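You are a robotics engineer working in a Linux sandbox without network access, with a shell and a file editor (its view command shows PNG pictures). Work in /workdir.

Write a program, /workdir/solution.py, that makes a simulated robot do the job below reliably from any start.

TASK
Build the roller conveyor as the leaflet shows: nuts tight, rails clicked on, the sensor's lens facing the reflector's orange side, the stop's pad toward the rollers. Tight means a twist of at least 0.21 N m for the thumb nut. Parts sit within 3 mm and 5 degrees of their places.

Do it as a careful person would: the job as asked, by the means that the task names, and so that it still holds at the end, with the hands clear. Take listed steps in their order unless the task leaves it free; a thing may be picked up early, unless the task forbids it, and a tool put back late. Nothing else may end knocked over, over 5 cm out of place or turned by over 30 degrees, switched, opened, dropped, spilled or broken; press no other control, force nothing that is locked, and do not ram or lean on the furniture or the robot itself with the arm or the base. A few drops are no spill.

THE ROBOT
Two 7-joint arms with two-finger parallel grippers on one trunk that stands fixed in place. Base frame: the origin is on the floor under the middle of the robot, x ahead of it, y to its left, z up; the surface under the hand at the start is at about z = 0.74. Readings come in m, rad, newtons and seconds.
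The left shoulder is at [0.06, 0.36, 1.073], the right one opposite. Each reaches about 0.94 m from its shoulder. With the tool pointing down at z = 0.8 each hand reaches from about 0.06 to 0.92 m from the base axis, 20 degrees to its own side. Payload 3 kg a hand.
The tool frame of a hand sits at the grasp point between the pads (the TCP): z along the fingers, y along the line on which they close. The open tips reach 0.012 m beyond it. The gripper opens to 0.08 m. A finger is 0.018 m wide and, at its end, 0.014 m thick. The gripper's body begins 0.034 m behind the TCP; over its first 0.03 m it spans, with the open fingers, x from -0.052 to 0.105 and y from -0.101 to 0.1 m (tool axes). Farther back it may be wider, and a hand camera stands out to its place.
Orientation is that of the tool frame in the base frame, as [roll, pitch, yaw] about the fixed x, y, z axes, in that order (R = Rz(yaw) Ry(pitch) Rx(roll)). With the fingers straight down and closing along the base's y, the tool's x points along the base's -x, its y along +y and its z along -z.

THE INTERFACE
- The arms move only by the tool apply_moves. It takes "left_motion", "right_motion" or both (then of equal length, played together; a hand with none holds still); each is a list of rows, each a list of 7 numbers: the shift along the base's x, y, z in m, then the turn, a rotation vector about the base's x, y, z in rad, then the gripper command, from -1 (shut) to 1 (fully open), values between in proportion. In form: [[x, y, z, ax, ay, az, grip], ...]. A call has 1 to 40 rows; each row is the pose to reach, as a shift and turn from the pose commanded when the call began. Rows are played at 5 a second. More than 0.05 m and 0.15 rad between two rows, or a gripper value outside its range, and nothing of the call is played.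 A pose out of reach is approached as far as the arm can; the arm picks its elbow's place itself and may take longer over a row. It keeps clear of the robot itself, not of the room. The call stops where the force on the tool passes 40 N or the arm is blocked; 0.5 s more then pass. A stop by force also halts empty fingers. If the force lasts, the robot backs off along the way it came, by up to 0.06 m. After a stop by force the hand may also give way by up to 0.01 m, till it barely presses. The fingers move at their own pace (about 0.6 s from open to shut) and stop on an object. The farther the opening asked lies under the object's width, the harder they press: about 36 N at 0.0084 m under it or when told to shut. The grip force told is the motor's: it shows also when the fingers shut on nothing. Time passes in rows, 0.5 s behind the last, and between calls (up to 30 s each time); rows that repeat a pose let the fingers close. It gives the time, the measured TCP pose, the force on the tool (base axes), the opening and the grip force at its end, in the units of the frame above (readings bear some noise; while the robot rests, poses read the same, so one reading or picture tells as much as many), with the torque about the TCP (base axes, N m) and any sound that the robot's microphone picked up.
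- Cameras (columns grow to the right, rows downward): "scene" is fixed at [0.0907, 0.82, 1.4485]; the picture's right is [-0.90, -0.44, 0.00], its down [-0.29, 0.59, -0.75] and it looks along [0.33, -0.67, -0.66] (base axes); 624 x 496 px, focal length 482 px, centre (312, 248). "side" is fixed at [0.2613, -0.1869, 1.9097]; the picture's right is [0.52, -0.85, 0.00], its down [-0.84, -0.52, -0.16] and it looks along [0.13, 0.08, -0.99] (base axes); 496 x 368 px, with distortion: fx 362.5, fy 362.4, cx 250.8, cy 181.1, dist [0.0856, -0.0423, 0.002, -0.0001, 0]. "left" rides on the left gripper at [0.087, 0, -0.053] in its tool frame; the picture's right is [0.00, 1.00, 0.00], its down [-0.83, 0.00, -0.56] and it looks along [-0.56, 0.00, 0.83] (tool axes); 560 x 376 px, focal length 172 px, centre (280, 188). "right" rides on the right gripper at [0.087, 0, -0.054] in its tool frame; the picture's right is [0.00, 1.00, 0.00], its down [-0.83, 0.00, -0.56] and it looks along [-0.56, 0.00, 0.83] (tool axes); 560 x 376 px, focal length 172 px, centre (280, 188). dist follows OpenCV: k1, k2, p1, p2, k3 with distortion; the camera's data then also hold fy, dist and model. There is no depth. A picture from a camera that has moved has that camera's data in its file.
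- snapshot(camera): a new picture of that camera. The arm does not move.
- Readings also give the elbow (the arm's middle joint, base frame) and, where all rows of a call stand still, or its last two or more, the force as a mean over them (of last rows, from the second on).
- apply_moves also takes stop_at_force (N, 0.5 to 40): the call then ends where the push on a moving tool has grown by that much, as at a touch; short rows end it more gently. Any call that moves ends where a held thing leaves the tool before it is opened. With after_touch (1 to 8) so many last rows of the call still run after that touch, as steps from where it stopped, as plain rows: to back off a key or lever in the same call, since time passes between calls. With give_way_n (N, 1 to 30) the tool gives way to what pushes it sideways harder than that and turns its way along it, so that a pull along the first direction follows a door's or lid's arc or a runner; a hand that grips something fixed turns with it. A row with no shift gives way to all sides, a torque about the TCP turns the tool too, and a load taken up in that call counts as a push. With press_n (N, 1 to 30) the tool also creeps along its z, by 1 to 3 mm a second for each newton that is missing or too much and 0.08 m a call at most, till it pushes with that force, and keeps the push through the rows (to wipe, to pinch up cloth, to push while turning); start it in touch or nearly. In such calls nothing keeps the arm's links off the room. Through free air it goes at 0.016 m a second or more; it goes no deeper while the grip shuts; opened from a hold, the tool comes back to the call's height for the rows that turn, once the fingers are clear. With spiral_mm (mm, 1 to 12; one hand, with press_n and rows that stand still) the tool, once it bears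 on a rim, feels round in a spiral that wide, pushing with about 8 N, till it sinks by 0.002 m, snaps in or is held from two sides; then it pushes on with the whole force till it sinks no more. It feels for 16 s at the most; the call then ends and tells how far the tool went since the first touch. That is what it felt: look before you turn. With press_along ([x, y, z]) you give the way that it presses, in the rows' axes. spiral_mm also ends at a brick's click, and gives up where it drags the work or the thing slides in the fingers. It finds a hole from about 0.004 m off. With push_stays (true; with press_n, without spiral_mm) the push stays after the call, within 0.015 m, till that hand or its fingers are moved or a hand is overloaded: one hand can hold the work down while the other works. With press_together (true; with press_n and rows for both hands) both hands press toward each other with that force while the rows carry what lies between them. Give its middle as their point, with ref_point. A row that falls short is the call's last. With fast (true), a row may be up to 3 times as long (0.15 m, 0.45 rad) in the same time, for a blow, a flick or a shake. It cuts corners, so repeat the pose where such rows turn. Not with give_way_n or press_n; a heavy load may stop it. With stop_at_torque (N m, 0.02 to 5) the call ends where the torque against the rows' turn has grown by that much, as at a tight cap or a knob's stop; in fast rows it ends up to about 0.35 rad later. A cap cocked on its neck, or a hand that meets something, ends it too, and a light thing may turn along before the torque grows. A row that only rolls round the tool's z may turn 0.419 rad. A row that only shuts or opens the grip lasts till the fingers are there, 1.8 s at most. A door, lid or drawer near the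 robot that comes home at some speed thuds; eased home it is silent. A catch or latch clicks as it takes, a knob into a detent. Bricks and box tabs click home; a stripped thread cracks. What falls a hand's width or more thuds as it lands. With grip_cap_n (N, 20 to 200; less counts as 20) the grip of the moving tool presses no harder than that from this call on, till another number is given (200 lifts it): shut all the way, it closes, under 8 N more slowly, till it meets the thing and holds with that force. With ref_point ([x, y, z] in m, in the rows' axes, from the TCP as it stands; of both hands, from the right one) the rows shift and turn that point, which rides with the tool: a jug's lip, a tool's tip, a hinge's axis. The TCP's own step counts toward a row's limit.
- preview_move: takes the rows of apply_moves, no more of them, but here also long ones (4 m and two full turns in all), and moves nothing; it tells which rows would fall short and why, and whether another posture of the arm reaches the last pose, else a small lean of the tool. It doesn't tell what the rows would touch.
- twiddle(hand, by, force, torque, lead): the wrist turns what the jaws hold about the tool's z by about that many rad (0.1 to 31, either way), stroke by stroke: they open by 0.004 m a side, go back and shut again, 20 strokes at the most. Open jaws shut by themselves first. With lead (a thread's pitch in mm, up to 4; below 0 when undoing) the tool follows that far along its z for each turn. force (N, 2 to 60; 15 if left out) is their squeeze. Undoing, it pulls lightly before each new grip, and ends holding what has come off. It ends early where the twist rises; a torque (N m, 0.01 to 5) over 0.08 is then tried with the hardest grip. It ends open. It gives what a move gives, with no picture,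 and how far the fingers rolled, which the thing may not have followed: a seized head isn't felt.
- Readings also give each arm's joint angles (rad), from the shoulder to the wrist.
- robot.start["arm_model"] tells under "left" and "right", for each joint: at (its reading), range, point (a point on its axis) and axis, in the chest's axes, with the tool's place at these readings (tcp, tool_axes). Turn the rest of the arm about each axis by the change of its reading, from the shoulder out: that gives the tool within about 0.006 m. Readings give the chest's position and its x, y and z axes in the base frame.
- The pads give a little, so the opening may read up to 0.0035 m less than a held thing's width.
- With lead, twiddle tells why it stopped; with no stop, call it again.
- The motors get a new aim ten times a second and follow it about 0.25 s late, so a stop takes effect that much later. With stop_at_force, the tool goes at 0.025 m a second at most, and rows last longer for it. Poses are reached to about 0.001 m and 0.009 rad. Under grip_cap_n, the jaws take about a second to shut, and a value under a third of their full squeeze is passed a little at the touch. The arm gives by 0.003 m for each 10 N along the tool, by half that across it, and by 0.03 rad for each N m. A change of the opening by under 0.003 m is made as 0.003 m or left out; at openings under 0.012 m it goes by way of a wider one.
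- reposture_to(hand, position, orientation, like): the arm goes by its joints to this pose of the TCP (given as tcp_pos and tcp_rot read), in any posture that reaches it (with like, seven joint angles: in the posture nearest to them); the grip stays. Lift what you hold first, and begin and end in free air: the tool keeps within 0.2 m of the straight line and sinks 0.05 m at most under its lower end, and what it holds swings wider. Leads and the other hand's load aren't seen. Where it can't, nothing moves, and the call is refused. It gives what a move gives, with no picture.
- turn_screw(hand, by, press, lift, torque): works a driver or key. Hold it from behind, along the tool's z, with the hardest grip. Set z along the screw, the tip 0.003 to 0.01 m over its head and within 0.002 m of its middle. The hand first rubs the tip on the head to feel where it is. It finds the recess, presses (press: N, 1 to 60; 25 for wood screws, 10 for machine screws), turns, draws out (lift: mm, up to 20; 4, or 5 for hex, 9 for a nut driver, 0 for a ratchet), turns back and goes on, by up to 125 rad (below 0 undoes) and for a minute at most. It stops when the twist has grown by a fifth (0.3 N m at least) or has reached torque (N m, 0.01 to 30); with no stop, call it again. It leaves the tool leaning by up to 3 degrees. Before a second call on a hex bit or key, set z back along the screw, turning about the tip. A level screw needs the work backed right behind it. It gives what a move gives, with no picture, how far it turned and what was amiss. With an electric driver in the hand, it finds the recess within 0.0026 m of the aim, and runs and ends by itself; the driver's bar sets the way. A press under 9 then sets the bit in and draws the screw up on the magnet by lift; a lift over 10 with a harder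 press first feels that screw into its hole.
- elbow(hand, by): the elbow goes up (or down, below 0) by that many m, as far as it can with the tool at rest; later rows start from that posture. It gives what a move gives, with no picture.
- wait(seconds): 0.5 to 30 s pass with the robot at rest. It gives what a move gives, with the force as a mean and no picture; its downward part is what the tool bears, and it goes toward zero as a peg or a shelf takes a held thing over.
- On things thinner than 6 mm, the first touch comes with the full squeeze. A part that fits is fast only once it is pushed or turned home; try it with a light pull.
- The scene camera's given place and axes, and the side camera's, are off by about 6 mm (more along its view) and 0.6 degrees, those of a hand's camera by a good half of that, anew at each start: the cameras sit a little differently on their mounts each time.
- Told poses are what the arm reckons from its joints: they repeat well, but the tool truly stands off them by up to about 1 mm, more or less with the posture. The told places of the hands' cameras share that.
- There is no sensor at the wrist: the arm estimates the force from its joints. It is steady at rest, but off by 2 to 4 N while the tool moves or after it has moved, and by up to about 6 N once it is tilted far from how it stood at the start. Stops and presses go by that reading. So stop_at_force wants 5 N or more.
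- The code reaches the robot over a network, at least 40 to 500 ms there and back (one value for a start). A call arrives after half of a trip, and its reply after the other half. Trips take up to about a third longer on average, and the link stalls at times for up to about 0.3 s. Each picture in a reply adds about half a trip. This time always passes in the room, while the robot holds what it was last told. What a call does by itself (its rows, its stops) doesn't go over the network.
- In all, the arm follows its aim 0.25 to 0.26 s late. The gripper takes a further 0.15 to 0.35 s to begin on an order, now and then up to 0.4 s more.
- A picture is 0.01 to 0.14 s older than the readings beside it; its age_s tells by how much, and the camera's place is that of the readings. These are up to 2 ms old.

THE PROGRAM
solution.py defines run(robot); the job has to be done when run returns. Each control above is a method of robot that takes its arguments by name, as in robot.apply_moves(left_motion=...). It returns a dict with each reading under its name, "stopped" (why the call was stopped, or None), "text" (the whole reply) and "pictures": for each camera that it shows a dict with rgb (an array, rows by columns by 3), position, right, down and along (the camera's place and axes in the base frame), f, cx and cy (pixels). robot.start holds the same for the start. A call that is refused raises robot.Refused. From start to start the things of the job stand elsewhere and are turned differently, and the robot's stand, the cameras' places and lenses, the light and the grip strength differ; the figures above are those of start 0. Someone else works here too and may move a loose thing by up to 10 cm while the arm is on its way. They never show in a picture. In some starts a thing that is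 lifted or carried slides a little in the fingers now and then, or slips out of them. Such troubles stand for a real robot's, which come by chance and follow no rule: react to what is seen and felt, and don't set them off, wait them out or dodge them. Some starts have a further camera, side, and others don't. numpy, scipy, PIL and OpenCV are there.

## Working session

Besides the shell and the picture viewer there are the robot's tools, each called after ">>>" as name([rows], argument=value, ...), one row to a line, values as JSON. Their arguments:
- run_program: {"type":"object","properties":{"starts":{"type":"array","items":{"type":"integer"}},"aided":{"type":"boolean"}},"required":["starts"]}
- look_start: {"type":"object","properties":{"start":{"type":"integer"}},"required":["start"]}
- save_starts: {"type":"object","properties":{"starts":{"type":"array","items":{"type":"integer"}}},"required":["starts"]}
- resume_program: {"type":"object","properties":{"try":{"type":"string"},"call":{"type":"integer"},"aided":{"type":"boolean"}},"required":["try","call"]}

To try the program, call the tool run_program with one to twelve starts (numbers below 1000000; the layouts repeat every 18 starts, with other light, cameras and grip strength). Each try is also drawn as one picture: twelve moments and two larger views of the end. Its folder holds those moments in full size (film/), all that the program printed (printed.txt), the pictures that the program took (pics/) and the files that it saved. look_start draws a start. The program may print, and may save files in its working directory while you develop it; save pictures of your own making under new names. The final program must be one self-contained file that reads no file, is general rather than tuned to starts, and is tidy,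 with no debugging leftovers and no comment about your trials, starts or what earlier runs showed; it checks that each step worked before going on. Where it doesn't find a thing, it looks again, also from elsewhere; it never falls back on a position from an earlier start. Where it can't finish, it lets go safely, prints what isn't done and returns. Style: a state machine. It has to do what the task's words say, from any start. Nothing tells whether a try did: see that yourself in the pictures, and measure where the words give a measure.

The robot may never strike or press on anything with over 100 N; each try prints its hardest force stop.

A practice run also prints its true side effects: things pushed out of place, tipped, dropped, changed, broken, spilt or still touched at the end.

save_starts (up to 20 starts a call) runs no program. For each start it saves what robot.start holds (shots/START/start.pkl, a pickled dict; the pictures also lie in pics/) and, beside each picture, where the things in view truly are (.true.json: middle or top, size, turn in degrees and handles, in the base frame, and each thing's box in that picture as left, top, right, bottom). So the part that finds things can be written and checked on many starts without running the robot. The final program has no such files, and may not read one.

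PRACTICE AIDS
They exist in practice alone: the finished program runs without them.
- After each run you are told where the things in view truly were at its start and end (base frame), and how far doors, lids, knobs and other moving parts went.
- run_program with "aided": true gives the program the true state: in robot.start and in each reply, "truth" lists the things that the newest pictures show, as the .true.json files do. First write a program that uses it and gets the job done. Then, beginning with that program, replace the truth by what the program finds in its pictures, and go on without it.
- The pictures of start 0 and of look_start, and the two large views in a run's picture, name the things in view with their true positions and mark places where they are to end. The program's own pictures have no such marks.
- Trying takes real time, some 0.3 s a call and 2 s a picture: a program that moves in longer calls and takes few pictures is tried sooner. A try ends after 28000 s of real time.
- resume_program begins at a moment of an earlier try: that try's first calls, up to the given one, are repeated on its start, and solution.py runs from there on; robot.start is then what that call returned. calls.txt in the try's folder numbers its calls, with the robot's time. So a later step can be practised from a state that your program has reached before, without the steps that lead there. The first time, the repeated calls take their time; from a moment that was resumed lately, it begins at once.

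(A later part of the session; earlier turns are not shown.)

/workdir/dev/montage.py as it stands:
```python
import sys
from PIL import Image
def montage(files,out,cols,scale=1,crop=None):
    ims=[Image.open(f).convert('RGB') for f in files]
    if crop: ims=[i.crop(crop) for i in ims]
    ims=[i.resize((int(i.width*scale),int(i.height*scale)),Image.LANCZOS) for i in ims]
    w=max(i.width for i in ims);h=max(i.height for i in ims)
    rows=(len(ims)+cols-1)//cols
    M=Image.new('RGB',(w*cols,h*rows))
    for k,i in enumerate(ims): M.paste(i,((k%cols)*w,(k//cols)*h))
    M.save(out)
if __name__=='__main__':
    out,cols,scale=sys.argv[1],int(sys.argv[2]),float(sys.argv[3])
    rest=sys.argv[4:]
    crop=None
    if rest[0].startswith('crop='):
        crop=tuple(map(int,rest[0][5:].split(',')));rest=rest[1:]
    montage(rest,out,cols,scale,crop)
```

```bash
cd /workdir && python3 dev/montage.py v/l0.png 1 3 shots/0/pics/000_left.png; python3 dev/montage.py v/r0.png 1 3 shots/0/pics/000_right.png; python3 - <<'E'
import pickle,numpy as np
np.set_printoptions(precision=3,suppress=True,linewidth=200)
for s in range(20):
    d=pickle.load(open(f'shots/{s}/start.pkl','rb'))
    P=d['pictures']
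    print(s,d['left_tcp_pos'],d['left_tcp_rot'],d['right_tcp_pos'],d['right_tcp_rot'],d['chest position'],d['chest axes'][0],list(P))
    for c in P:
        p=P[c]; print('   ',c,p['position'],p['along'],p['f'],p['cx'],p['cy'],p['rgb'].shape,p.get('dist',''),p.get('model',''))
E
```

```text
0 [0.5861, 0.1287, 1.058] [-3.141, -0.002, 3.142] [0.5672, -0.3662, 1.0128] [-3.141, 0.0, 3.141] [0.0, -0.0001, 1.073] [1.0, 0.0004, 0.0] ['scene', 'right', 'left', 'side']
    scene [0.091 0.82  1.448] [ 0.329 -0.675 -0.661] 482.0 312.0 248.0 (496, 624, 3)  
    right [ 0.481 -0.367  1.067] [ 0.563  0.    -0.826] 171.6 280.0 188.0 (376, 560, 3)  
    left [0.5   0.13  1.112] [ 0.562  0.001 -0.827] 171.6 280.0 188.0 (376, 560, 3)  
    side [ 0.261 -0.187  1.91 ] [ 0.134  0.082 -0.988] 362.5 250.8 181.1 (368, 496, 3) [ 0.086 -0.042  0.002 -0.     0.   ] radial
1 [0.6179, 0.247, 0.9915] [-3.142, 0.0, 3.14] [0.5326, -0.2345, 1.0597] [-3.141, 0.0, 3.141] [0.0, -0.0002, 1.073] [1.0, 0.0, 0.0] ['scene', 'right', 'left', 'side']
    scene [ 0.001 -1.284  2.094] [ 0.309  0.622 -0.719] 681.4 312.0 248.0 (496, 624, 3)  
    right [ 0.447 -0.235  1.114] [ 0.562 -0.001 -0.827] 171.6 280.0 188.0 (376, 560, 3)  
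    left [0.53  0.248 1.045] [ 0.561 -0.001 -0.828] 171.6 280.0 188.0 (376, 560, 3)  
    side [ 0.134 -0.001  1.845] [ 0.372 -0.054 -0.926] 446.8 250.8 181.1 (368, 496, 3) [ 0.086 -0.042  0.002 -0.     0.   ] radial
2 [0.4853, 0.267, 1.0664] [3.142, -0.002, -3.14] [0.5948, -0.2295, 1.0324] [-3.141, 0.0, -3.14] [-0.0001, 0.0, 1.0729] [1.0, 0.0004, 0.0] ['scene', 'right', 'left', 'side']
    scene [-0.056 -0.701  1.465] [ 0.625  0.505 -0.595] 681.4 312.0 248.0 (496, 624, 3)  
    right [ 0.509 -0.229  1.087] [ 0.563 -0.    -0.826] 171.6 280.0 188.0 (376, 560, 3)  
    left [0.398 0.266 1.12 ] [ 0.562  0.    -0.827] 171.6 280.0 188.0 (376, 560, 3)  
    side [ 0.399 -0.04   1.937] [ 0.075 -0.002 -0.997] 379.2 250.8 181.1 (368, 496, 3) [ 0.086 -0.042  0.002 -0.     0.   ] radial
3 [0.4937, 0.3228, 1.039] [3.141, 0.0, -3.14] [0.5254, -0.1064, 1.0929] [-3.141, 0.0, -3.141] [-0.0001, -0.0002, 1.0731] [1.0, 0.0004, 0.0] ['scene', 'right', 'left', 'side']
    scene [ 0.306 -0.787  1.45 ] [ 0.28   0.692 -0.665] 496.0 312.0 248.0 (496, 624, 3)  
    right [ 0.439 -0.106  1.147] [ 0.562 -0.001 -0.827] 171.6 280.0 188.0 (376, 560, 3)  
    left [0.407 0.322 1.093] [ 0.562 -0.    -0.827] 171.6 280.0 188.0 (376, 560, 3)  
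    side [0.459 0.035 1.932] [ 0.131 -0.033 -0.991] 409.4 250.8 181.1 (368, 496, 3) [ 0.086 -0.042  0.002 -0.     0.   ] radial
4 [0.4073, 0.0502, 1.0941] [3.141, -0.002, -3.14] [0.4932, -0.3472, 1.0781] [3.142, 0.0, -3.141] [-0.0001, -0.0, 1.073] [1.0, 0.0004, 0.0] ['scene', 'right', 'left', 'side']
    scene [0.121 0.96  1.706] [ 0.298 -0.69  -0.659] 681.4 312.0 248.0 (496, 624, 3)  
    right [ 0.406 -0.347  1.132] [ 0.561  0.    -0.828] 171.6 280.0 188.0 (376, 560, 3)  
    left [0.321 0.049 1.148] [ 0.561  0.002 -0.828] 171.6 280.0 188.0 (376, 560, 3)  
    side [0.377 0.001 1.904] [ 0.171 -0.021 -0.985] 449.8 250.8 181.1 (368, 496, 3) [ 0.086 -0.042  0.002 -0.     0.   ] radial
5 [0.6422, 0.2713, 1.0255] [3.141, 0.0, 3.142] [0.6161, -0.2165, 0.9984] [3.141, 0.0, -3.14] [-0.0001, -0.0001, 1.073] [1.0, 0.0004, 0.0] ['scene', 'right', 'left', 'side']
    scene [ 1.111 -0.331  1.704] [-0.469  0.289 -0.835] 532.9 312.0 248.0 (496, 624, 3)  
    right [ 0.529 -0.216  1.052] [ 0.563  0.    -0.827] 171.6 280.0 188.0 (376, 560, 3)  
    left [0.556 0.271 1.079] [ 0.563  0.    -0.827] 171.6 280.0 188.0 (376, 560, 3)  
    side [ 0.139 -0.029  1.87 ] [ 0.376  0.032 -0.926] 438.7 250.8 181.1 (368, 496, 3) [ 0.086 -0.042  0.002 -0.     0.   ] radial
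6 [0.5479, 0.308, 0.9904] [3.141, 0.0, -3.142] [0.6325, -0.2881, 1.0115] [3.142, 0.0, -3.142] [-0.0001, -0.0, 1.0729] [1.0, 0.0, 0.0] ['scene', 'right', 'left', 'side']
    scene [0.269 0.972 1.438] [ 0.194 -0.76  -0.62 ] 527.2 312.0 248.0 (496, 624, 3)  
    right [ 0.545 -0.288  1.066] [ 0.561 -0.    -0.828] 171.6 280.0 188.0 (376, 560, 3)  
    left [0.462 0.307 1.044] [ 0.561 -0.    -0.828] 171.6 280.0 188.0 (376, 560, 3)  
    side [-0.037 -0.108  2.211] [ 0.343  0.139 -0.929] 492.8 250.8 181.1 (368, 496, 3) [ 0.086 -0.042  0.002 -0.     0.   ] radial
7 [0.4224, 0.369, 1.0275] [-3.141, 0.002, -3.142] [0.5807, -0.0364, 1.0053] [-3.142, 0.0, -3.141] [-0.0001, 0.0001, 1.073] [1.0, 0.0, 0.0] ['scene', 'right', 'left', 'side']
    scene [0.998 0.585 1.593] [-0.535 -0.383 -0.753] 510.7 312.0 248.0 (496, 624, 3)  
    right [ 0.493 -0.036  1.059] [ 0.562 -0.001 -0.827] 171.6 280.0 188.0 (376, 560, 3)  
    left [0.337 0.369 1.081] [ 0.563 -0.001 -0.826] 171.6 280.0 188.0 (376, 560, 3)  
    side [-0.015  1.02   1.132] [ 0.523 -0.796 -0.303] 492.8 250.8 181.1 (368, 496, 3) [ 0.086 -0.042  0.002 -0.     0.   ] radial
8 [0.5478, 0.3441, 1.0948] [3.141, 0.0, -3.14] [0.5875, -0.1708, 1.0082] [3.142, -0.001, -3.14] [0.0001, -0.0001, 1.0729] [1.0, 0.0004, 0.0] ['scene', 'right', 'left', 'side']
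    scene [-0.044  1.044  1.738] [ 0.398 -0.621 -0.675] 681.4 312.0 248.0 (496, 624, 3)  
    right [ 0.501 -0.172  1.062] [ 0.561 -0.001 -0.828] 171.6 280.0 188.0 (376, 560, 3)  
    left [0.461 0.345 1.149] [ 0.562 -0.001 -0.827] 171.6 280.0 188.0 (376, 560, 3)  
    side [0.22  0.092 2.252] [ 0.202 -0.003 -0.979] 492.8 250.8 181.1 (368, 496, 3) [ 0.086 -0.042  0.002 -0.     0.   ] radial
9 [0.5338, 0.3655, 1.0276] [3.142, 0.0, -3.14] [0.5695, -0.1383, 1.04] [3.142, 0.0, -3.14] [-0.0002, -0.0, 1.0731] [1.0, 0.0004, 0.0] ['scene', 'right', 'left', 'side']
    scene [1.082 0.421 1.633] [-0.488 -0.296 -0.821] 559.4 312.0 248.0 (496, 624, 3)  
    right [ 0.483 -0.139  1.094] [ 0.562  0.002 -0.827] 171.6 280.0 188.0 (376, 560, 3)  
    left [0.447 0.366 1.081] [ 0.562  0.002 -0.827] 171.6 280.0 188.0 (376, 560, 3)  
    side [0.16  0.079 1.879] [ 0.281 -0.044 -0.959] 410.4 250.8 181.1 (368, 496, 3) [ 0.086 -0.042  0.002 -0.     0.   ] radial
10 [0.5037, 0.3502, 1.0748] [3.141, 0.0, 3.142] [0.6475, -0.0258, 1.0251] [-3.142, 0.0, -3.141] [-0.0, -0.0, 1.0731] [1.0, 0.0, 0.0] ['scene', 'right', 'left', 'side']
    scene [1.438 0.915 2.219] [-0.503 -0.435 -0.746] 681.4 312.0 248.0 (496, 624, 3)  
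    right [ 0.561 -0.025  1.079] [ 0.563  0.001 -0.827] 171.6 280.0 188.0 (376, 560, 3)  
    left [0.417 0.35  1.128] [ 0.563  0.001 -0.827] 171.6 280.0 188.0 (376, 560, 3)  
    side [0.161 0.131 1.941] [ 0.271  0.004 -0.963] 447.2 250.8 181.1 (368, 496, 3) [ 0.086 -0.042  0.002 -0.     0.   ] radial
11 [0.6854, 0.1124, 1.0903] [3.142, 0.0, 3.142] [0.5752, -0.3431, 1.0941] [3.141, 0.002, -3.14] [-0.0001, 0.0002, 1.0729] [1.0, 0.0004, 0.0] ['scene', 'right', 'left', 'side']
    scene [ 1.366 -0.     1.607] [-0.699 -0.103 -0.708] 520.9 312.0 248.0 (496, 624, 3)  
    right [ 0.488 -0.344  1.148] [ 0.563  0.001 -0.826] 171.6 280.0 188.0 (376, 560, 3)  
    left [0.6   0.113 1.144] [ 0.562  0.    -0.827] 171.6 280.0 188.0 (376, 560, 3)  
    side [0.435 0.006 1.944] [ 0.177 -0.039 -0.983] 451.2 250.8 181.1 (368, 496, 3) [ 0.086 -0.042  0.002 -0.     0.   ] radial
12 [0.5602, 0.2968, 1.0132] [3.141, 0.0, -3.14] [0.572, -0.2565, 1.0123] [3.142, 0.0, -3.141] [0.0001, -0.0002, 1.0729] [1.0, 0.0004, 0.0] ['scene', 'right', 'left', 'side']
    scene [0.159 1.113 1.623] [ 0.285 -0.728 -0.624] 681.4 312.0 248.0 (496, 624, 3)  
    right [ 0.485 -0.257  1.066] [ 0.564  0.001 -0.826] 171.6 280.0 188.0 (376, 560, 3)  
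    left [0.474 0.297 1.067] [ 0.565  0.001 -0.825] 171.6 280.0 188.0 (376, 560, 3)  
    side [0.281 0.267 1.848] [ 0.223 -0.209 -0.952] 430.8 250.8 181.1 (368, 496, 3) [ 0.086 -0.042  0.002 -0.     0.   ] radial
13 [0.5901, 0.1983, 1.024] [-3.142, -0.002, -3.142] [0.5314, -0.3424, 1.0007] [-3.141, 0.0, -3.14] [-0.0001, -0.0001, 1.0729] [1.0, 0.0004, 0.0] ['scene', 'right', 'left', 'side']
    scene [0.223 0.881 1.516] [ 0.158 -0.713 -0.683] 517.4 312.0 248.0 (496, 624, 3)  
    right [ 0.445 -0.343  1.055] [ 0.562  0.002 -0.827] 171.6 280.0 188.0 (376, 560, 3)  
    left [0.504 0.199 1.078] [ 0.56   0.002 -0.828] 171.6 280.0 188.0 (376, 560, 3)  
    side [ 0.138 -0.053  1.957] [ 0.238  0.08  -0.968] 441.0 250.8 181.1 (368, 496, 3) [ 0.086 -0.042  0.002 -0.     0.   ] radial
14 [0.6841, 0.1103, 1.0471] [-3.141, 0.0, -3.14] [0.569, -0.3654, 1.0635] [3.141, 0.0, 3.142] [-0.0001, 0.0, 1.073] [1.0, 0.0004, 0.0] ['scene', 'right', 'left', 'side']
    scene [ 1.11  -1.162  1.653] [-0.334  0.699 -0.633] 681.4 312.0 248.0 (496, 624, 3)  
    right [ 0.482 -0.366  1.117] [ 0.562 -0.001 -0.827] 171.6 280.0 188.0 (376, 560, 3)  
    left [0.598 0.111 1.101] [ 0.562 -0.001 -0.827] 171.6 280.0 188.0 (376, 560, 3)  
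    side [ 0.223 -0.445  2.236] [ 0.266  0.209 -0.941] 492.8 250.8 181.1 (368, 496, 3) [ 0.086 -0.042  0.002 -0.     0.   ] radial
15 [0.4577, 0.2552, 1.0875] [3.142, -0.002, -3.14] [0.5908, -0.2515, 1.0518] [3.142, 0.0, 3.141] [-0.0001, 0.0001, 1.0731] [1.0, 0.0004, 0.0] ['scene', 'right', 'left', 'side']
    scene [-0.099  1.309  1.973] [ 0.347 -0.651 -0.674] 681.4 312.0 248.0 (496, 624, 3)  
    right [ 0.504 -0.251  1.106] [ 0.564 -0.    -0.826] 171.6 280.0 188.0 (376, 560, 3)  
    left [0.371 0.254 1.141] [ 0.563 -0.    -0.827] 171.6 280.0 188.0 (376, 560, 3)  
    side [0.695 0.246 1.893] [-0.146 -0.163 -0.976] 394.8 250.8 181.1 (368, 496, 3) [ 0.086 -0.042  0.002 -0.     0.   ] radial
16 [0.5535, 0.3068, 1.0657] [-3.138, 0.002, -3.138] [0.4795, -0.0758, 1.0419] [3.142, 0.0, -3.142] [-0.0, -0.0, 1.073] [1.0, 0.0004, 0.0] ['scene', 'right', 'left', 'side']
    scene [ 0.198 -0.593  1.577] [ 0.328  0.519 -0.789] 491.2 312.0 248.0 (496, 624, 3)  
    right [ 0.392 -0.076  1.095] [ 0.563  0.002 -0.827] 171.6 280.0 188.0 (376, 560, 3)  
    left [0.467 0.306 1.119] [ 0.564  0.002 -0.826] 171.6 280.0 188.0 (376, 560, 3)  
    side [ 0.718 -0.037  1.904] [-0.154  0.056 -0.987] 431.5 250.8 181.1 (368, 496, 3) [ 0.086 -0.042  0.002 -0.     0.   ] radial
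17 [0.6282, 0.2685, 1.0765] [-3.142, 0.0, 3.142] [0.5663, -0.1797, 1.0805] [-3.142, 0.0, 3.142] [-0.0, -0.0001, 1.0727] [1.0, 0.0004, 0.0] ['scene', 'right', 'left', 'side']
    scene [ 0.038 -0.749  1.523] [ 0.448  0.619 -0.645] 570.9 312.0 248.0 (496, 624, 3)  
    right [ 0.48  -0.179  1.135] [ 0.563 -0.001 -0.827] 171.6 280.0 188.0 (376, 560, 3)  
    left [0.541 0.268 1.13 ] [ 0.563 -0.001 -0.826] 171.6 280.0 188.0 (376, 560, 3)  
    side [ 0.168 -0.022  1.94 ] [ 0.153  0.061 -0.986] 395.3 250.8 181.1 (368, 496, 3) [ 0.086 -0.042  0.002 -0.     0.   ] radial
18 [0.6068, 0.1467, 1.0684] [-3.141, 0.0, -3.142] [0.483, -0.3485, 1.083] [3.14, 0.0, 3.138] [0.0001, -0.0001, 1.073] [1.0, 0.0004, 0.0] ['scene', 'right', 'left', 'side']
    scene [0.036 0.796 1.442] [ 0.381 -0.669 -0.638] 464.9 312.0 248.0 (496, 624, 3)  
    right [ 0.397 -0.348  1.137] [ 0.562  0.    -0.827] 171.6 280.0 188.0 (376, 560, 3)  
    left [0.52  0.146 1.122] [ 0.562  0.001 -0.827] 171.6 280.0 188.0 (376, 560, 3)  
    side [0.133 0.033 1.896] [ 0.318 -0.076 -0.945] 412.9 250.8 181.1 (368, 496, 3) [ 0.086 -0.042  0.002 -0.     0.   ] radial
19 [0.5094, 0.1803, 1.0658] [-3.141, 0.0, -3.141] [0.5012, -0.2977, 1.0821] [-3.142, 0.0, -3.14] [0.0002, -0.0001, 1.073] [1.0, 0.0004, 0.0] ['scene', 'right', 'left', 'side']
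    scene [1.114 0.463 1.481] [-0.568 -0.476 -0.671] 526.3 312.0 248.0 (496, 624, 3)  
    right [ 0.414 -0.298  1.136] [ 0.561 -0.    -0.828] 171.6 280.0 188.0 (376, 560, 3)  
    left [0.423 0.18  1.119] [ 0.56  -0.    -0.828] 171.6 280.0 188.0 (376, 560, 3)  
    side [ 0.107 -0.137  2.21 ] [ 0.281  0.035 -0.959] 492.8 250.8 181.1 (368, 496, 3) [ 0.086 -0.042  0.002 -0.     0.   ] radial
```

View /workdir/v/l0.png

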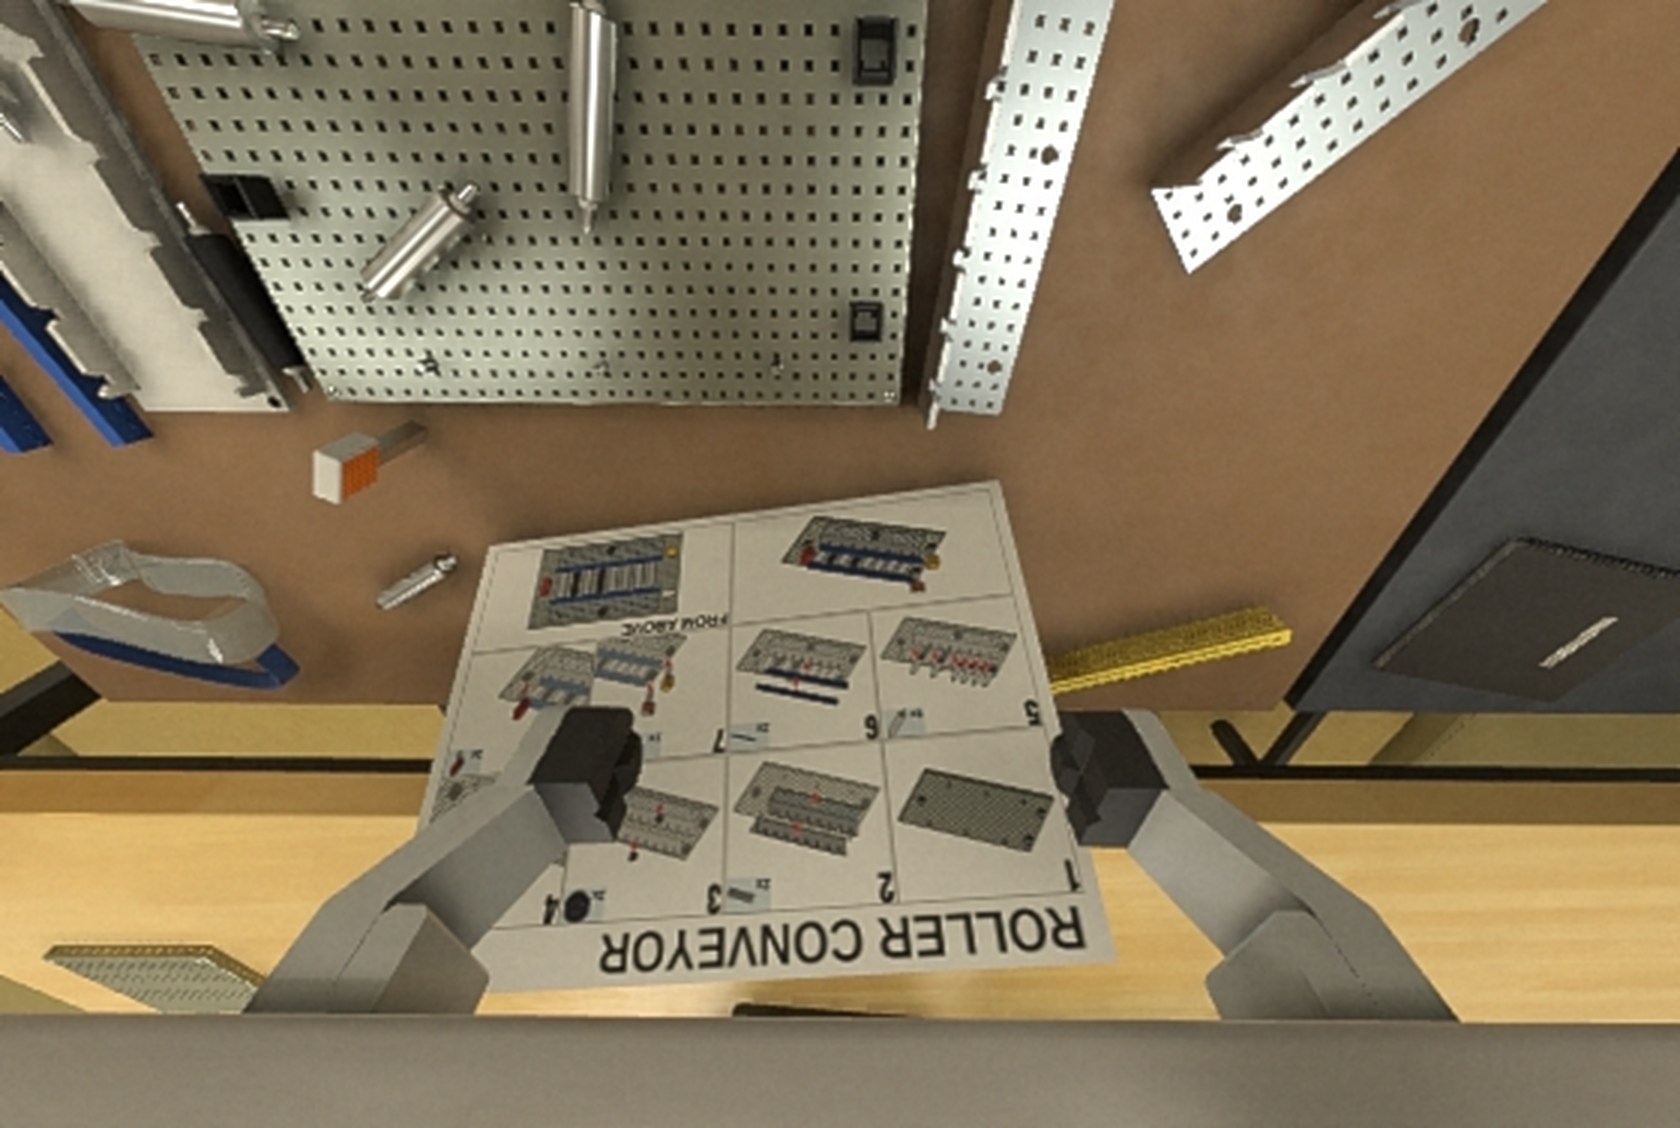

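>>> look_start(start=2)

```text
clock: 0.0
left_tcp_pos: [0.4853, 0.267, 1.0664]
left_tcp_rot: [3.142, -0.002, -3.14]
left_ft_force: [0.0, 0.0, 0.0]
left_wrist_torque: [0.0, 0.0, 0.0]
left_grip_width: 0.0799
left_finger_force: 0.1
left_joint angles: [0.082, -0.333, 0.127, 2.436, 0.049, 1.037, 0.178]
left_elbow: [0.0331, 0.3519, 1.398]
right_tcp_pos: [0.5948, -0.2295, 1.0324]
right_tcp_rot: [-3.141, 0.0, -3.14]
right_ft_force: [0.0, 0.0, 0.0]
right_wrist_torque: [0.0, 0.0, 0.0]
right_grip_width: 0.0799
right_finger_force: 0.0
right_joint angles: [0.152, 0.047, 0.087, 2.114, -0.005, 0.979, 0.241]
right_elbow: [0.155, -0.3382, 1.385]
chest position: [-0.0001, 0.0, 1.0729]
chest axes: [[1.0, 0.0004, 0.0], [-0.0004, 1.0, 0.0], [0.0, 0.0, 1.0]]
pictures: runs/002_start2/pics/000_scene.png, runs/002_start2/pics/000_right.png, runs/002_start2/pics/000_left.png, runs/002_start2/pics/000_side.png
```

```bash
cd /workdir && cat > dev/geo.py <<'E'
import numpy as np, json, pickle, cv2
from PIL import Image
np.set_printoptions(precision=4,suppress=True,linewidth=200)
def load(path):
    p=json.load(open(path.replace('.png','.json')))
    for k in('position','right','down','along'): p[k]=np.array(p[k])
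    p['rgb']=np.array(Image.open(path).convert('RGB'))
    return p
def ray(p,u,v):
    d=p['along']+p['right']*(u-p['cx'])/p['f']+p['down']*(v-p['cy'])/p['f']
    return d/np.linalg.norm(d)
def onz(p,u,v,z):
    d=ray(p,u,v); return p['position']+d*(z-p['position'][2])/d[2]
def proj(p,X):
    X=np.asarray(X,float)-p['position']
    z=X@p['along']
    return np.stack([p['cx']+p['f']*(X@p['right'])/z,p['cy']+p['f']*(X@p['down'])/z],-1)
def tri(obs):
    A=np.zeros((3,3));b=np.zeros(3)
    for p,u,v in obs:
        d=ray(p,u,v);M=np.eye(3)-np.outer(d,d);A+=M;b+=M@p['position']
    X=np.linalg.solve(A,b)
    return X,[np.round(proj(p,X)-(u,v),1) for p,u,v in obs]
E
cd dev && python3 - <<'E'
from geo import *
l=load('../shots/0/pics/000_left.png');s=load('../shots/0/pics/000_scene.png')
print(onz(l,999/3,481/3,.74),onz(l,490/3,546/3,.74))
print(tri([(l,999/3,481/3),(s,547/3,50+622/3)]))
print(tri([(l,1113/3,960/3),(s,259/3,50+263/3)]))
for u,v in [(325,400),(900,403),(865,320),(875,50),(245,197),(428,362),(601,366),(777,363)]: print(onz(l,u/3,v/3,.753))
E
```

```text
[0.6732 0.2548 0.74  ] [ 0.7336 -0.1685  0.74  ]
(array([0.6738, 0.254 , 0.7469]), [array([0.4, 1.5]), array([1.6, 0.7])])
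(array([0.8274, 0.274 , 1.0055]), [array([0.1, 1.4]), array([0.4, 0.9])])
[ 0.6061 -0.2267  0.753 ]
[0.6081 0.1714 0.753 ]
[0.5554 0.1456 0.753 ]
[0.4315 0.1472 0.753 ]
[ 0.4916 -0.2078  0.753 ]
[ 0.581  -0.1442  0.753 ]
[ 0.5835 -0.0299  0.753 ]
[0.5816 0.0878 0.753 ]
```

```bash
cd /workdir && cat > dev/exlib.py <<'E'
import numpy as np, pickle
from scipy.spatial.transform import Rotation as Rot
np.set_printoptions(precision=4,suppress=True,linewidth=200)
DOWN=np.diag([-1.,1.,-1.])
def rx(a): return Rot.from_rotvec([a,0,0]).as_matrix()
def ry(a): return Rot.from_rotvec([0,a,0]).as_matrix()
def rz(a): return Rot.from_rotvec([0,0,a]).as_matrix()
D=np.pi/180
class Ex:
    def __init__(s,robot):
        s.r=robot; s.last=dict(robot.start)
        s.grip={h:(1. if s.last[h+'_finger_force']<5 else -1.) for h in('left','right')}
    def take(s,r):
        s.last.update(r); return r
    def pose(s,h):
        return np.array(s.last[h+'_tcp_pos']),Rot.from_euler('xyz',s.last[h+'_tcp_rot']).as_matrix()
    def move(s,h,p=None,R=None,w=None,step=.04,astep=.13,hold=0,**kw):
        p0,R0=s.pose(h)
        if w is not None: s.grip[h]=float(np.clip(w/.04-1,-1,1))
        d=np.zeros(3) if p is None else np.array(p)-p0
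        a=np.zeros(3) if R is None else Rot.from_matrix(R@R0.T).as_rotvec()
        return s.rel(h,d,a,step=step,astep=astep,hold=hold,**kw)
    def rel(s,h,d,a=(0,0,0),w=None,step=.04,astep=.13,hold=0,**kw):
        if w is not None: s.grip[h]=float(np.clip(w/.04-1,-1,1))
        d=np.array(d,float);a=np.array(a,float)
        n=int(max(1,np.ceil(np.linalg.norm(d)/step),np.ceil(np.linalg.norm(a)/astep)))
        rows=[[*map(float,d*(k+1)/n),*map(float,a*(k+1)/n),s.grip[h]] for k in range(n)]
        rows+=[rows[-1]]*hold
        r=s.take(s.r.apply_moves(**{h+'_motion':rows},**kw))
        if r['stopped']: print('STOPPED',r['stopped'])
        return r
    def snap(s,h):
        return s.take(s.r.snapshot(camera=h))['pictures'][h]
    def say(s,h,tag=''):
        L=s.last
        print(tag,'t=%.1f'%L['clock'],np.array(L[h+'_tcp_pos']),np.array(L[h+'_tcp_rot']),'F',L[h+'_ft_force'],'T',L[h+'_wrist_torque'],'w',L[h+'_grip_width'],'g',L[h+'_finger_force'])
E
cat dev/exlib.py - > solution.py <<'E'
def run(robot):
    e=Ex(robot)
    BL=np.array([.674,.254,.745]);ex=np.array([.06,-.4233,0]);ex/=np.linalg.norm(ex)
    yaw=np.arctan2(ex[0],-ex[1])
    fw=rz(yaw)@[1,0,0]; up=fw*.5+np.array([0,0,.866]); n=fw*.866-np.array([0,0,.5])
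    r=e.move('right',[.4,-.5,1.05]); print(r['text']); print(r.keys(), list(r['pictures']))
    R=rz(yaw)@ry(-55*D)@DOWN
    e.move('left',[.55,.15,1.08],R)
    for v in (.28,.20,.12):
        for u in ((.055,.16,.265,.37) if v!=.2 else (.37,.265,.16,.055)) if v>.15 else (.11,.315):
            p=BL+ex*u+up*(v+.0)-n*.03
            r=e.move('left',p,R); e.say('left',str(p))
            e.snap('left')
    e.move('left',[.5,.1,1.05],DOWN)
    r=robot.preview_move(left_motion=[[0,0,0,0,0,3,1]]);print(r['text'])
E
```

```text
(no output)
```

>>> run_program(starts=[0], aided=true)

```text
start 0: the program ran to its end; ended at 23 s after 24 calls; force stops 0; side effects: none; picture: runs/003_start0/film.png
truly, at the start (base frame, m): side frame middle [0.475, 0.225, 0.766], turned 175.0 degrees; side frame middle [0.413, 0.431, 0.766], turned 132.0 degrees; steel roller middle [0.428, -0.189, 0.763], turned -6.0 degrees; steel roller middle [0.425, -0.323, 0.756], turned -77.0 degrees; steel roller middle [0.463, -0.002, 0.763], turned 73.0 degrees; steel roller middle [0.375, -0.498, 0.75], turned -97.0 degrees; rubber roller middle [0.307, -0.215, 0.75], turned 100.0 degrees; steel roller middle [0.522, -0.117, 0.763], turned 32.0 degrees; rubber roller middle [0.555, -0.246, 0.75], turned 96.0 degrees; steel roller middle [0.773, -0.24, 0.75], turned -150.0 degrees; light sensor middle [0.311, -0.063, 0.763], turned -66.0 degrees; reflector middle [0.64, -0.185, 0.782], turned 151.0 degrees; end stop middle [0.335, 0.005, 0.775], turned -92.0 degrees; thumb nut middle [0.294, 0.114, 0.749], turned -12.0 degrees; guide rail middle [0.497, -0.399, 0.749], turned 3.0 degrees; thumb nut middle [0.312, 0.051, 0.749], turned -107.0 degrees
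truly, at the end (base frame, m): side frame middle [0.475, 0.225, 0.766], turned 175.0 degrees; side frame middle [0.413, 0.431, 0.766], turned 132.0 degrees; steel roller middle [0.428, -0.189, 0.763], turned -6.0 degrees; steel roller middle [0.425, -0.323, 0.756], turned -77.0 degrees; steel roller middle [0.463, -0.002, 0.763], turned 73.0 degrees; steel roller middle [0.375, -0.498, 0.75], turned -97.0 degrees; rubber roller middle [0.307, -0.215, 0.75], turned 100.0 degrees; steel roller middle [0.522, -0.117, 0.763], turned 32.0 degrees; rubber roller middle [0.555, -0.246, 0.75], turned 96.0 degrees; steel roller middle [0.773, -0.24, 0.75], turned -150.0 degrees; light sensor middle [0.311, -0.063, 0.763], turned -66.0 degrees; reflector middle [0.64, -0.185, 0.782], turned 151.0 degrees; end stop middle [0.335, 0.005, 0.775], turned -92.0 degrees; thumb nut middle [0.294, 0.114, 0.749], turned -12.0 degrees; guide rail middle [0.497, -0.399, 0.749], turned 3.0 degrees; thumb nut middle [0.312, 0.051, 0.749], turned -107.0 degrees
ft_elbow: [0.163, 0.3171, 1.3799]
right_tcp_pos: [0.3996, -0.5001, 1.0494]
right_tcp_rot: [3.14, 0.004, -3.14]
right_ft_force: [0.5, 0.8, -1.0]
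right_wrist_torque: [-0.08, -0.11, -0.01]
right_grip_width: 0.0801
right_finger_force: 0.0
right_joint angles: [-0.192, -0.552, -0.194, 2.66, -0.115, 1.025, -0.3]
right_elbow: [-0.038, -0.3571, 1.385]
right joints allow a turn about the tool's z of: [3.316, -4.189]
chest position: [0.0002, -0.0001, 1.073]
chest axes: [[1.0, -0.0001, -0.0002], [0.0001, 1.0, 0.0], [0.0002, 0.0, 1.0]]
dict_keys(['stopped', 'text', 'clock', 'left_tcp_pos', 'left_tcp_rot', 'left_ft_force', 'left_wrist_torque', 'left_grip_width', 'left_finger_force', 'left_joint angles', 'left_elbow', 'right_tcp_pos', 'right_tcp_rot', 'right_ft_force', 'right_wrist_torque', 'right_grip_width', 'right_finger_force', 'right_joint angles', 'right_elbow', "right joints allow a turn about the tool's z of", 'chest position', 'chest axes', 'truth', 'pictures']) []
[0.7946 0.2155 1.0025] t=5.9 [0.795  0.2155 1.0021] [-3.138  0.956 -3.   ] F [-2.7, 2.1, -1.4] T [-0.3, -0.24, -0.5] w 0.0801 g 0.0
[0.8093 0.1116 1.0025] t=7.5 [0.8091 0.1109 1.0028] [ 3.141  0.963 -3.002] F [-0.3, 0.0, -1.4] T [-0.48, -0.11, -0.12] w 0.0801 g 0.1
[0.8241 0.0076 1.0025] t=8.8 [0.8237 0.0084 1.0023] [ 3.14   0.958 -3.002] F [-0.4, 0.5, -0.2] T [-0.24, 0.07, -0.46] w 0.0801 g 0.0
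[ 0.8388 -0.0963  1.0025] t=10.1 [ 0.8393 -0.0954  1.0041] [ 3.138  0.956 -3.002] F [-1.1, 0.5, 0.9] T [-0.37, 0.21, -0.45] w 0.0801 g 0.0
[ 0.7992 -0.102   0.9332] t=11.3 [ 0.7984 -0.1038  0.932 ] [-3.136  0.969 -2.998] F [-0.3, 0.0, 0.7] T [-0.28, 0.18, -0.18] w 0.0801 g 0.1
[0.7845 0.002  0.9332] t=13.4 [0.7857 0.0017 0.9325] [ 3.14   0.96  -3.005] F [-0.2, 0.2, -0.8] T [-0.18, 0.13, -0.35] w 0.0801 g 0.0
[0.7697 0.106  0.9332] t=14.8 [0.7685 0.106  0.9329] [-3.135  0.956 -2.992] F [-0.9, -0.8, -1.8] T [-0.09, 0.06, -0.24] w 0.0801 g 0.1
[0.755  0.2099 0.9332] t=16.8 [0.7553 0.2096 0.9337] [-3.14   0.958 -3.002] F [-0.4, 0.6, -1.3] T [-0.44, 0.07, -0.35] w 0.0801 g 0.0
[0.7231 0.1499 0.8639] t=18.1 [0.7231 0.1489 0.8645] [ 3.135  0.963 -3.009] F [-3.0, -0.4, 0.4] T [-0.18, 0.13, -0.35] w 0.0801 g 0.0
[ 0.7519 -0.0531  0.8639] t=20.0 [ 0.7532 -0.051   0.864 ] [ 3.14   0.96  -2.997] F [-0.9, -0.1, -1.5] T [-0.21, -0.04, -0.35] w 0.0801 g 0.0
left hand would fall short: row 1 (row 1: joint 3, 7 at its end (1 is at the shoulder); short by 0.001 m and 1.466 rad; another posture of the arm reaches the last pose)
```

```bash
cd /workdir && ls runs/003_start0 runs/003_start0/pics; head -c 1500 runs/003_start0/calls.txt; cat > dev/mrot.py <<'E'
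import sys
from PIL import Image
out,cols,scale=sys.argv[1],int(sys.argv[2]),float(sys.argv[3])
rest=sys.argv[4:];crop=None
if rest[0].startswith('crop='):
    crop=tuple(map(int,rest[0][5:].split(',')));rest=rest[1:]
ims=[Image.open(f).convert('RGB') for f in rest]
if crop: ims=[i.crop(crop) for i in ims]
ims=[i.rotate(180).resize((int(i.width*scale),int(i.height*scale)),Image.LANCZOS) for i in ims]
w=max(i.width for i in ims);h=max(i.height for i in ims)
rows=(len(ims)+cols-1)//cols
M=Image.new('RGB',(w*cols,h*rows))
for k,i in enumerate(ims): M.paste(i,((k%cols)*w,(k//cols)*h))
M.save(out)
E
F=$(ls runs/003_start0/pics/*left.png); python3 dev/mrot.py v/a.png 2 1.7 crop=0,0,560,335 $(echo "$F" | sed -n 2,5p); python3 dev/mrot.py v/b.png 2 1.7 crop=0,0,560,335 $(echo "$F" | sed -n 6,11p)
```

```text
runs/003_start0:
calls.txt
film
film.png
pics
printed.txt
solution.py

runs/003_start0/pics:
000_left.json
000_left.png
000_right.json
000_right.png
000_scene.json
000_scene.png
000_side.json
000_side.png
005_left.json
005_left.png
007_left.json
007_left.png
009_left.json
009_left.png
011_left.json
011_left.png
014_left.json
014_left.png
016_left.json
016_left.png
018_left.json
018_left.png
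021_left.json
021_left.png
023_left.json
023_left.png
025_left.json
025_left.png
1 1.8 s apply_moves
2 4.0 s apply_moves
3 5.9 s apply_moves
4 6.0 s snapshot
5 7.5 s apply_moves
6 7.6 s snapshot
7 8.8 s apply_moves
8 8.9 s snapshot
9 10.1 s apply_moves
10 10.1 s snapshot
11 11.3 s apply_moves
12 11.4 s snapshot
13 13.4 s apply_moves
14 13.4 s snapshot
15 14.8 s apply_moves
16 14.8 s snapshot
17 16.8 s apply_moves
18 16.9 s snapshot
19 18.1 s apply_moves
20 18.1 s snapshot
21 20.0 s apply_moves
22 20.0 s snapshot
23 22.6 s apply_moves
24 22.6 s preview_move
```

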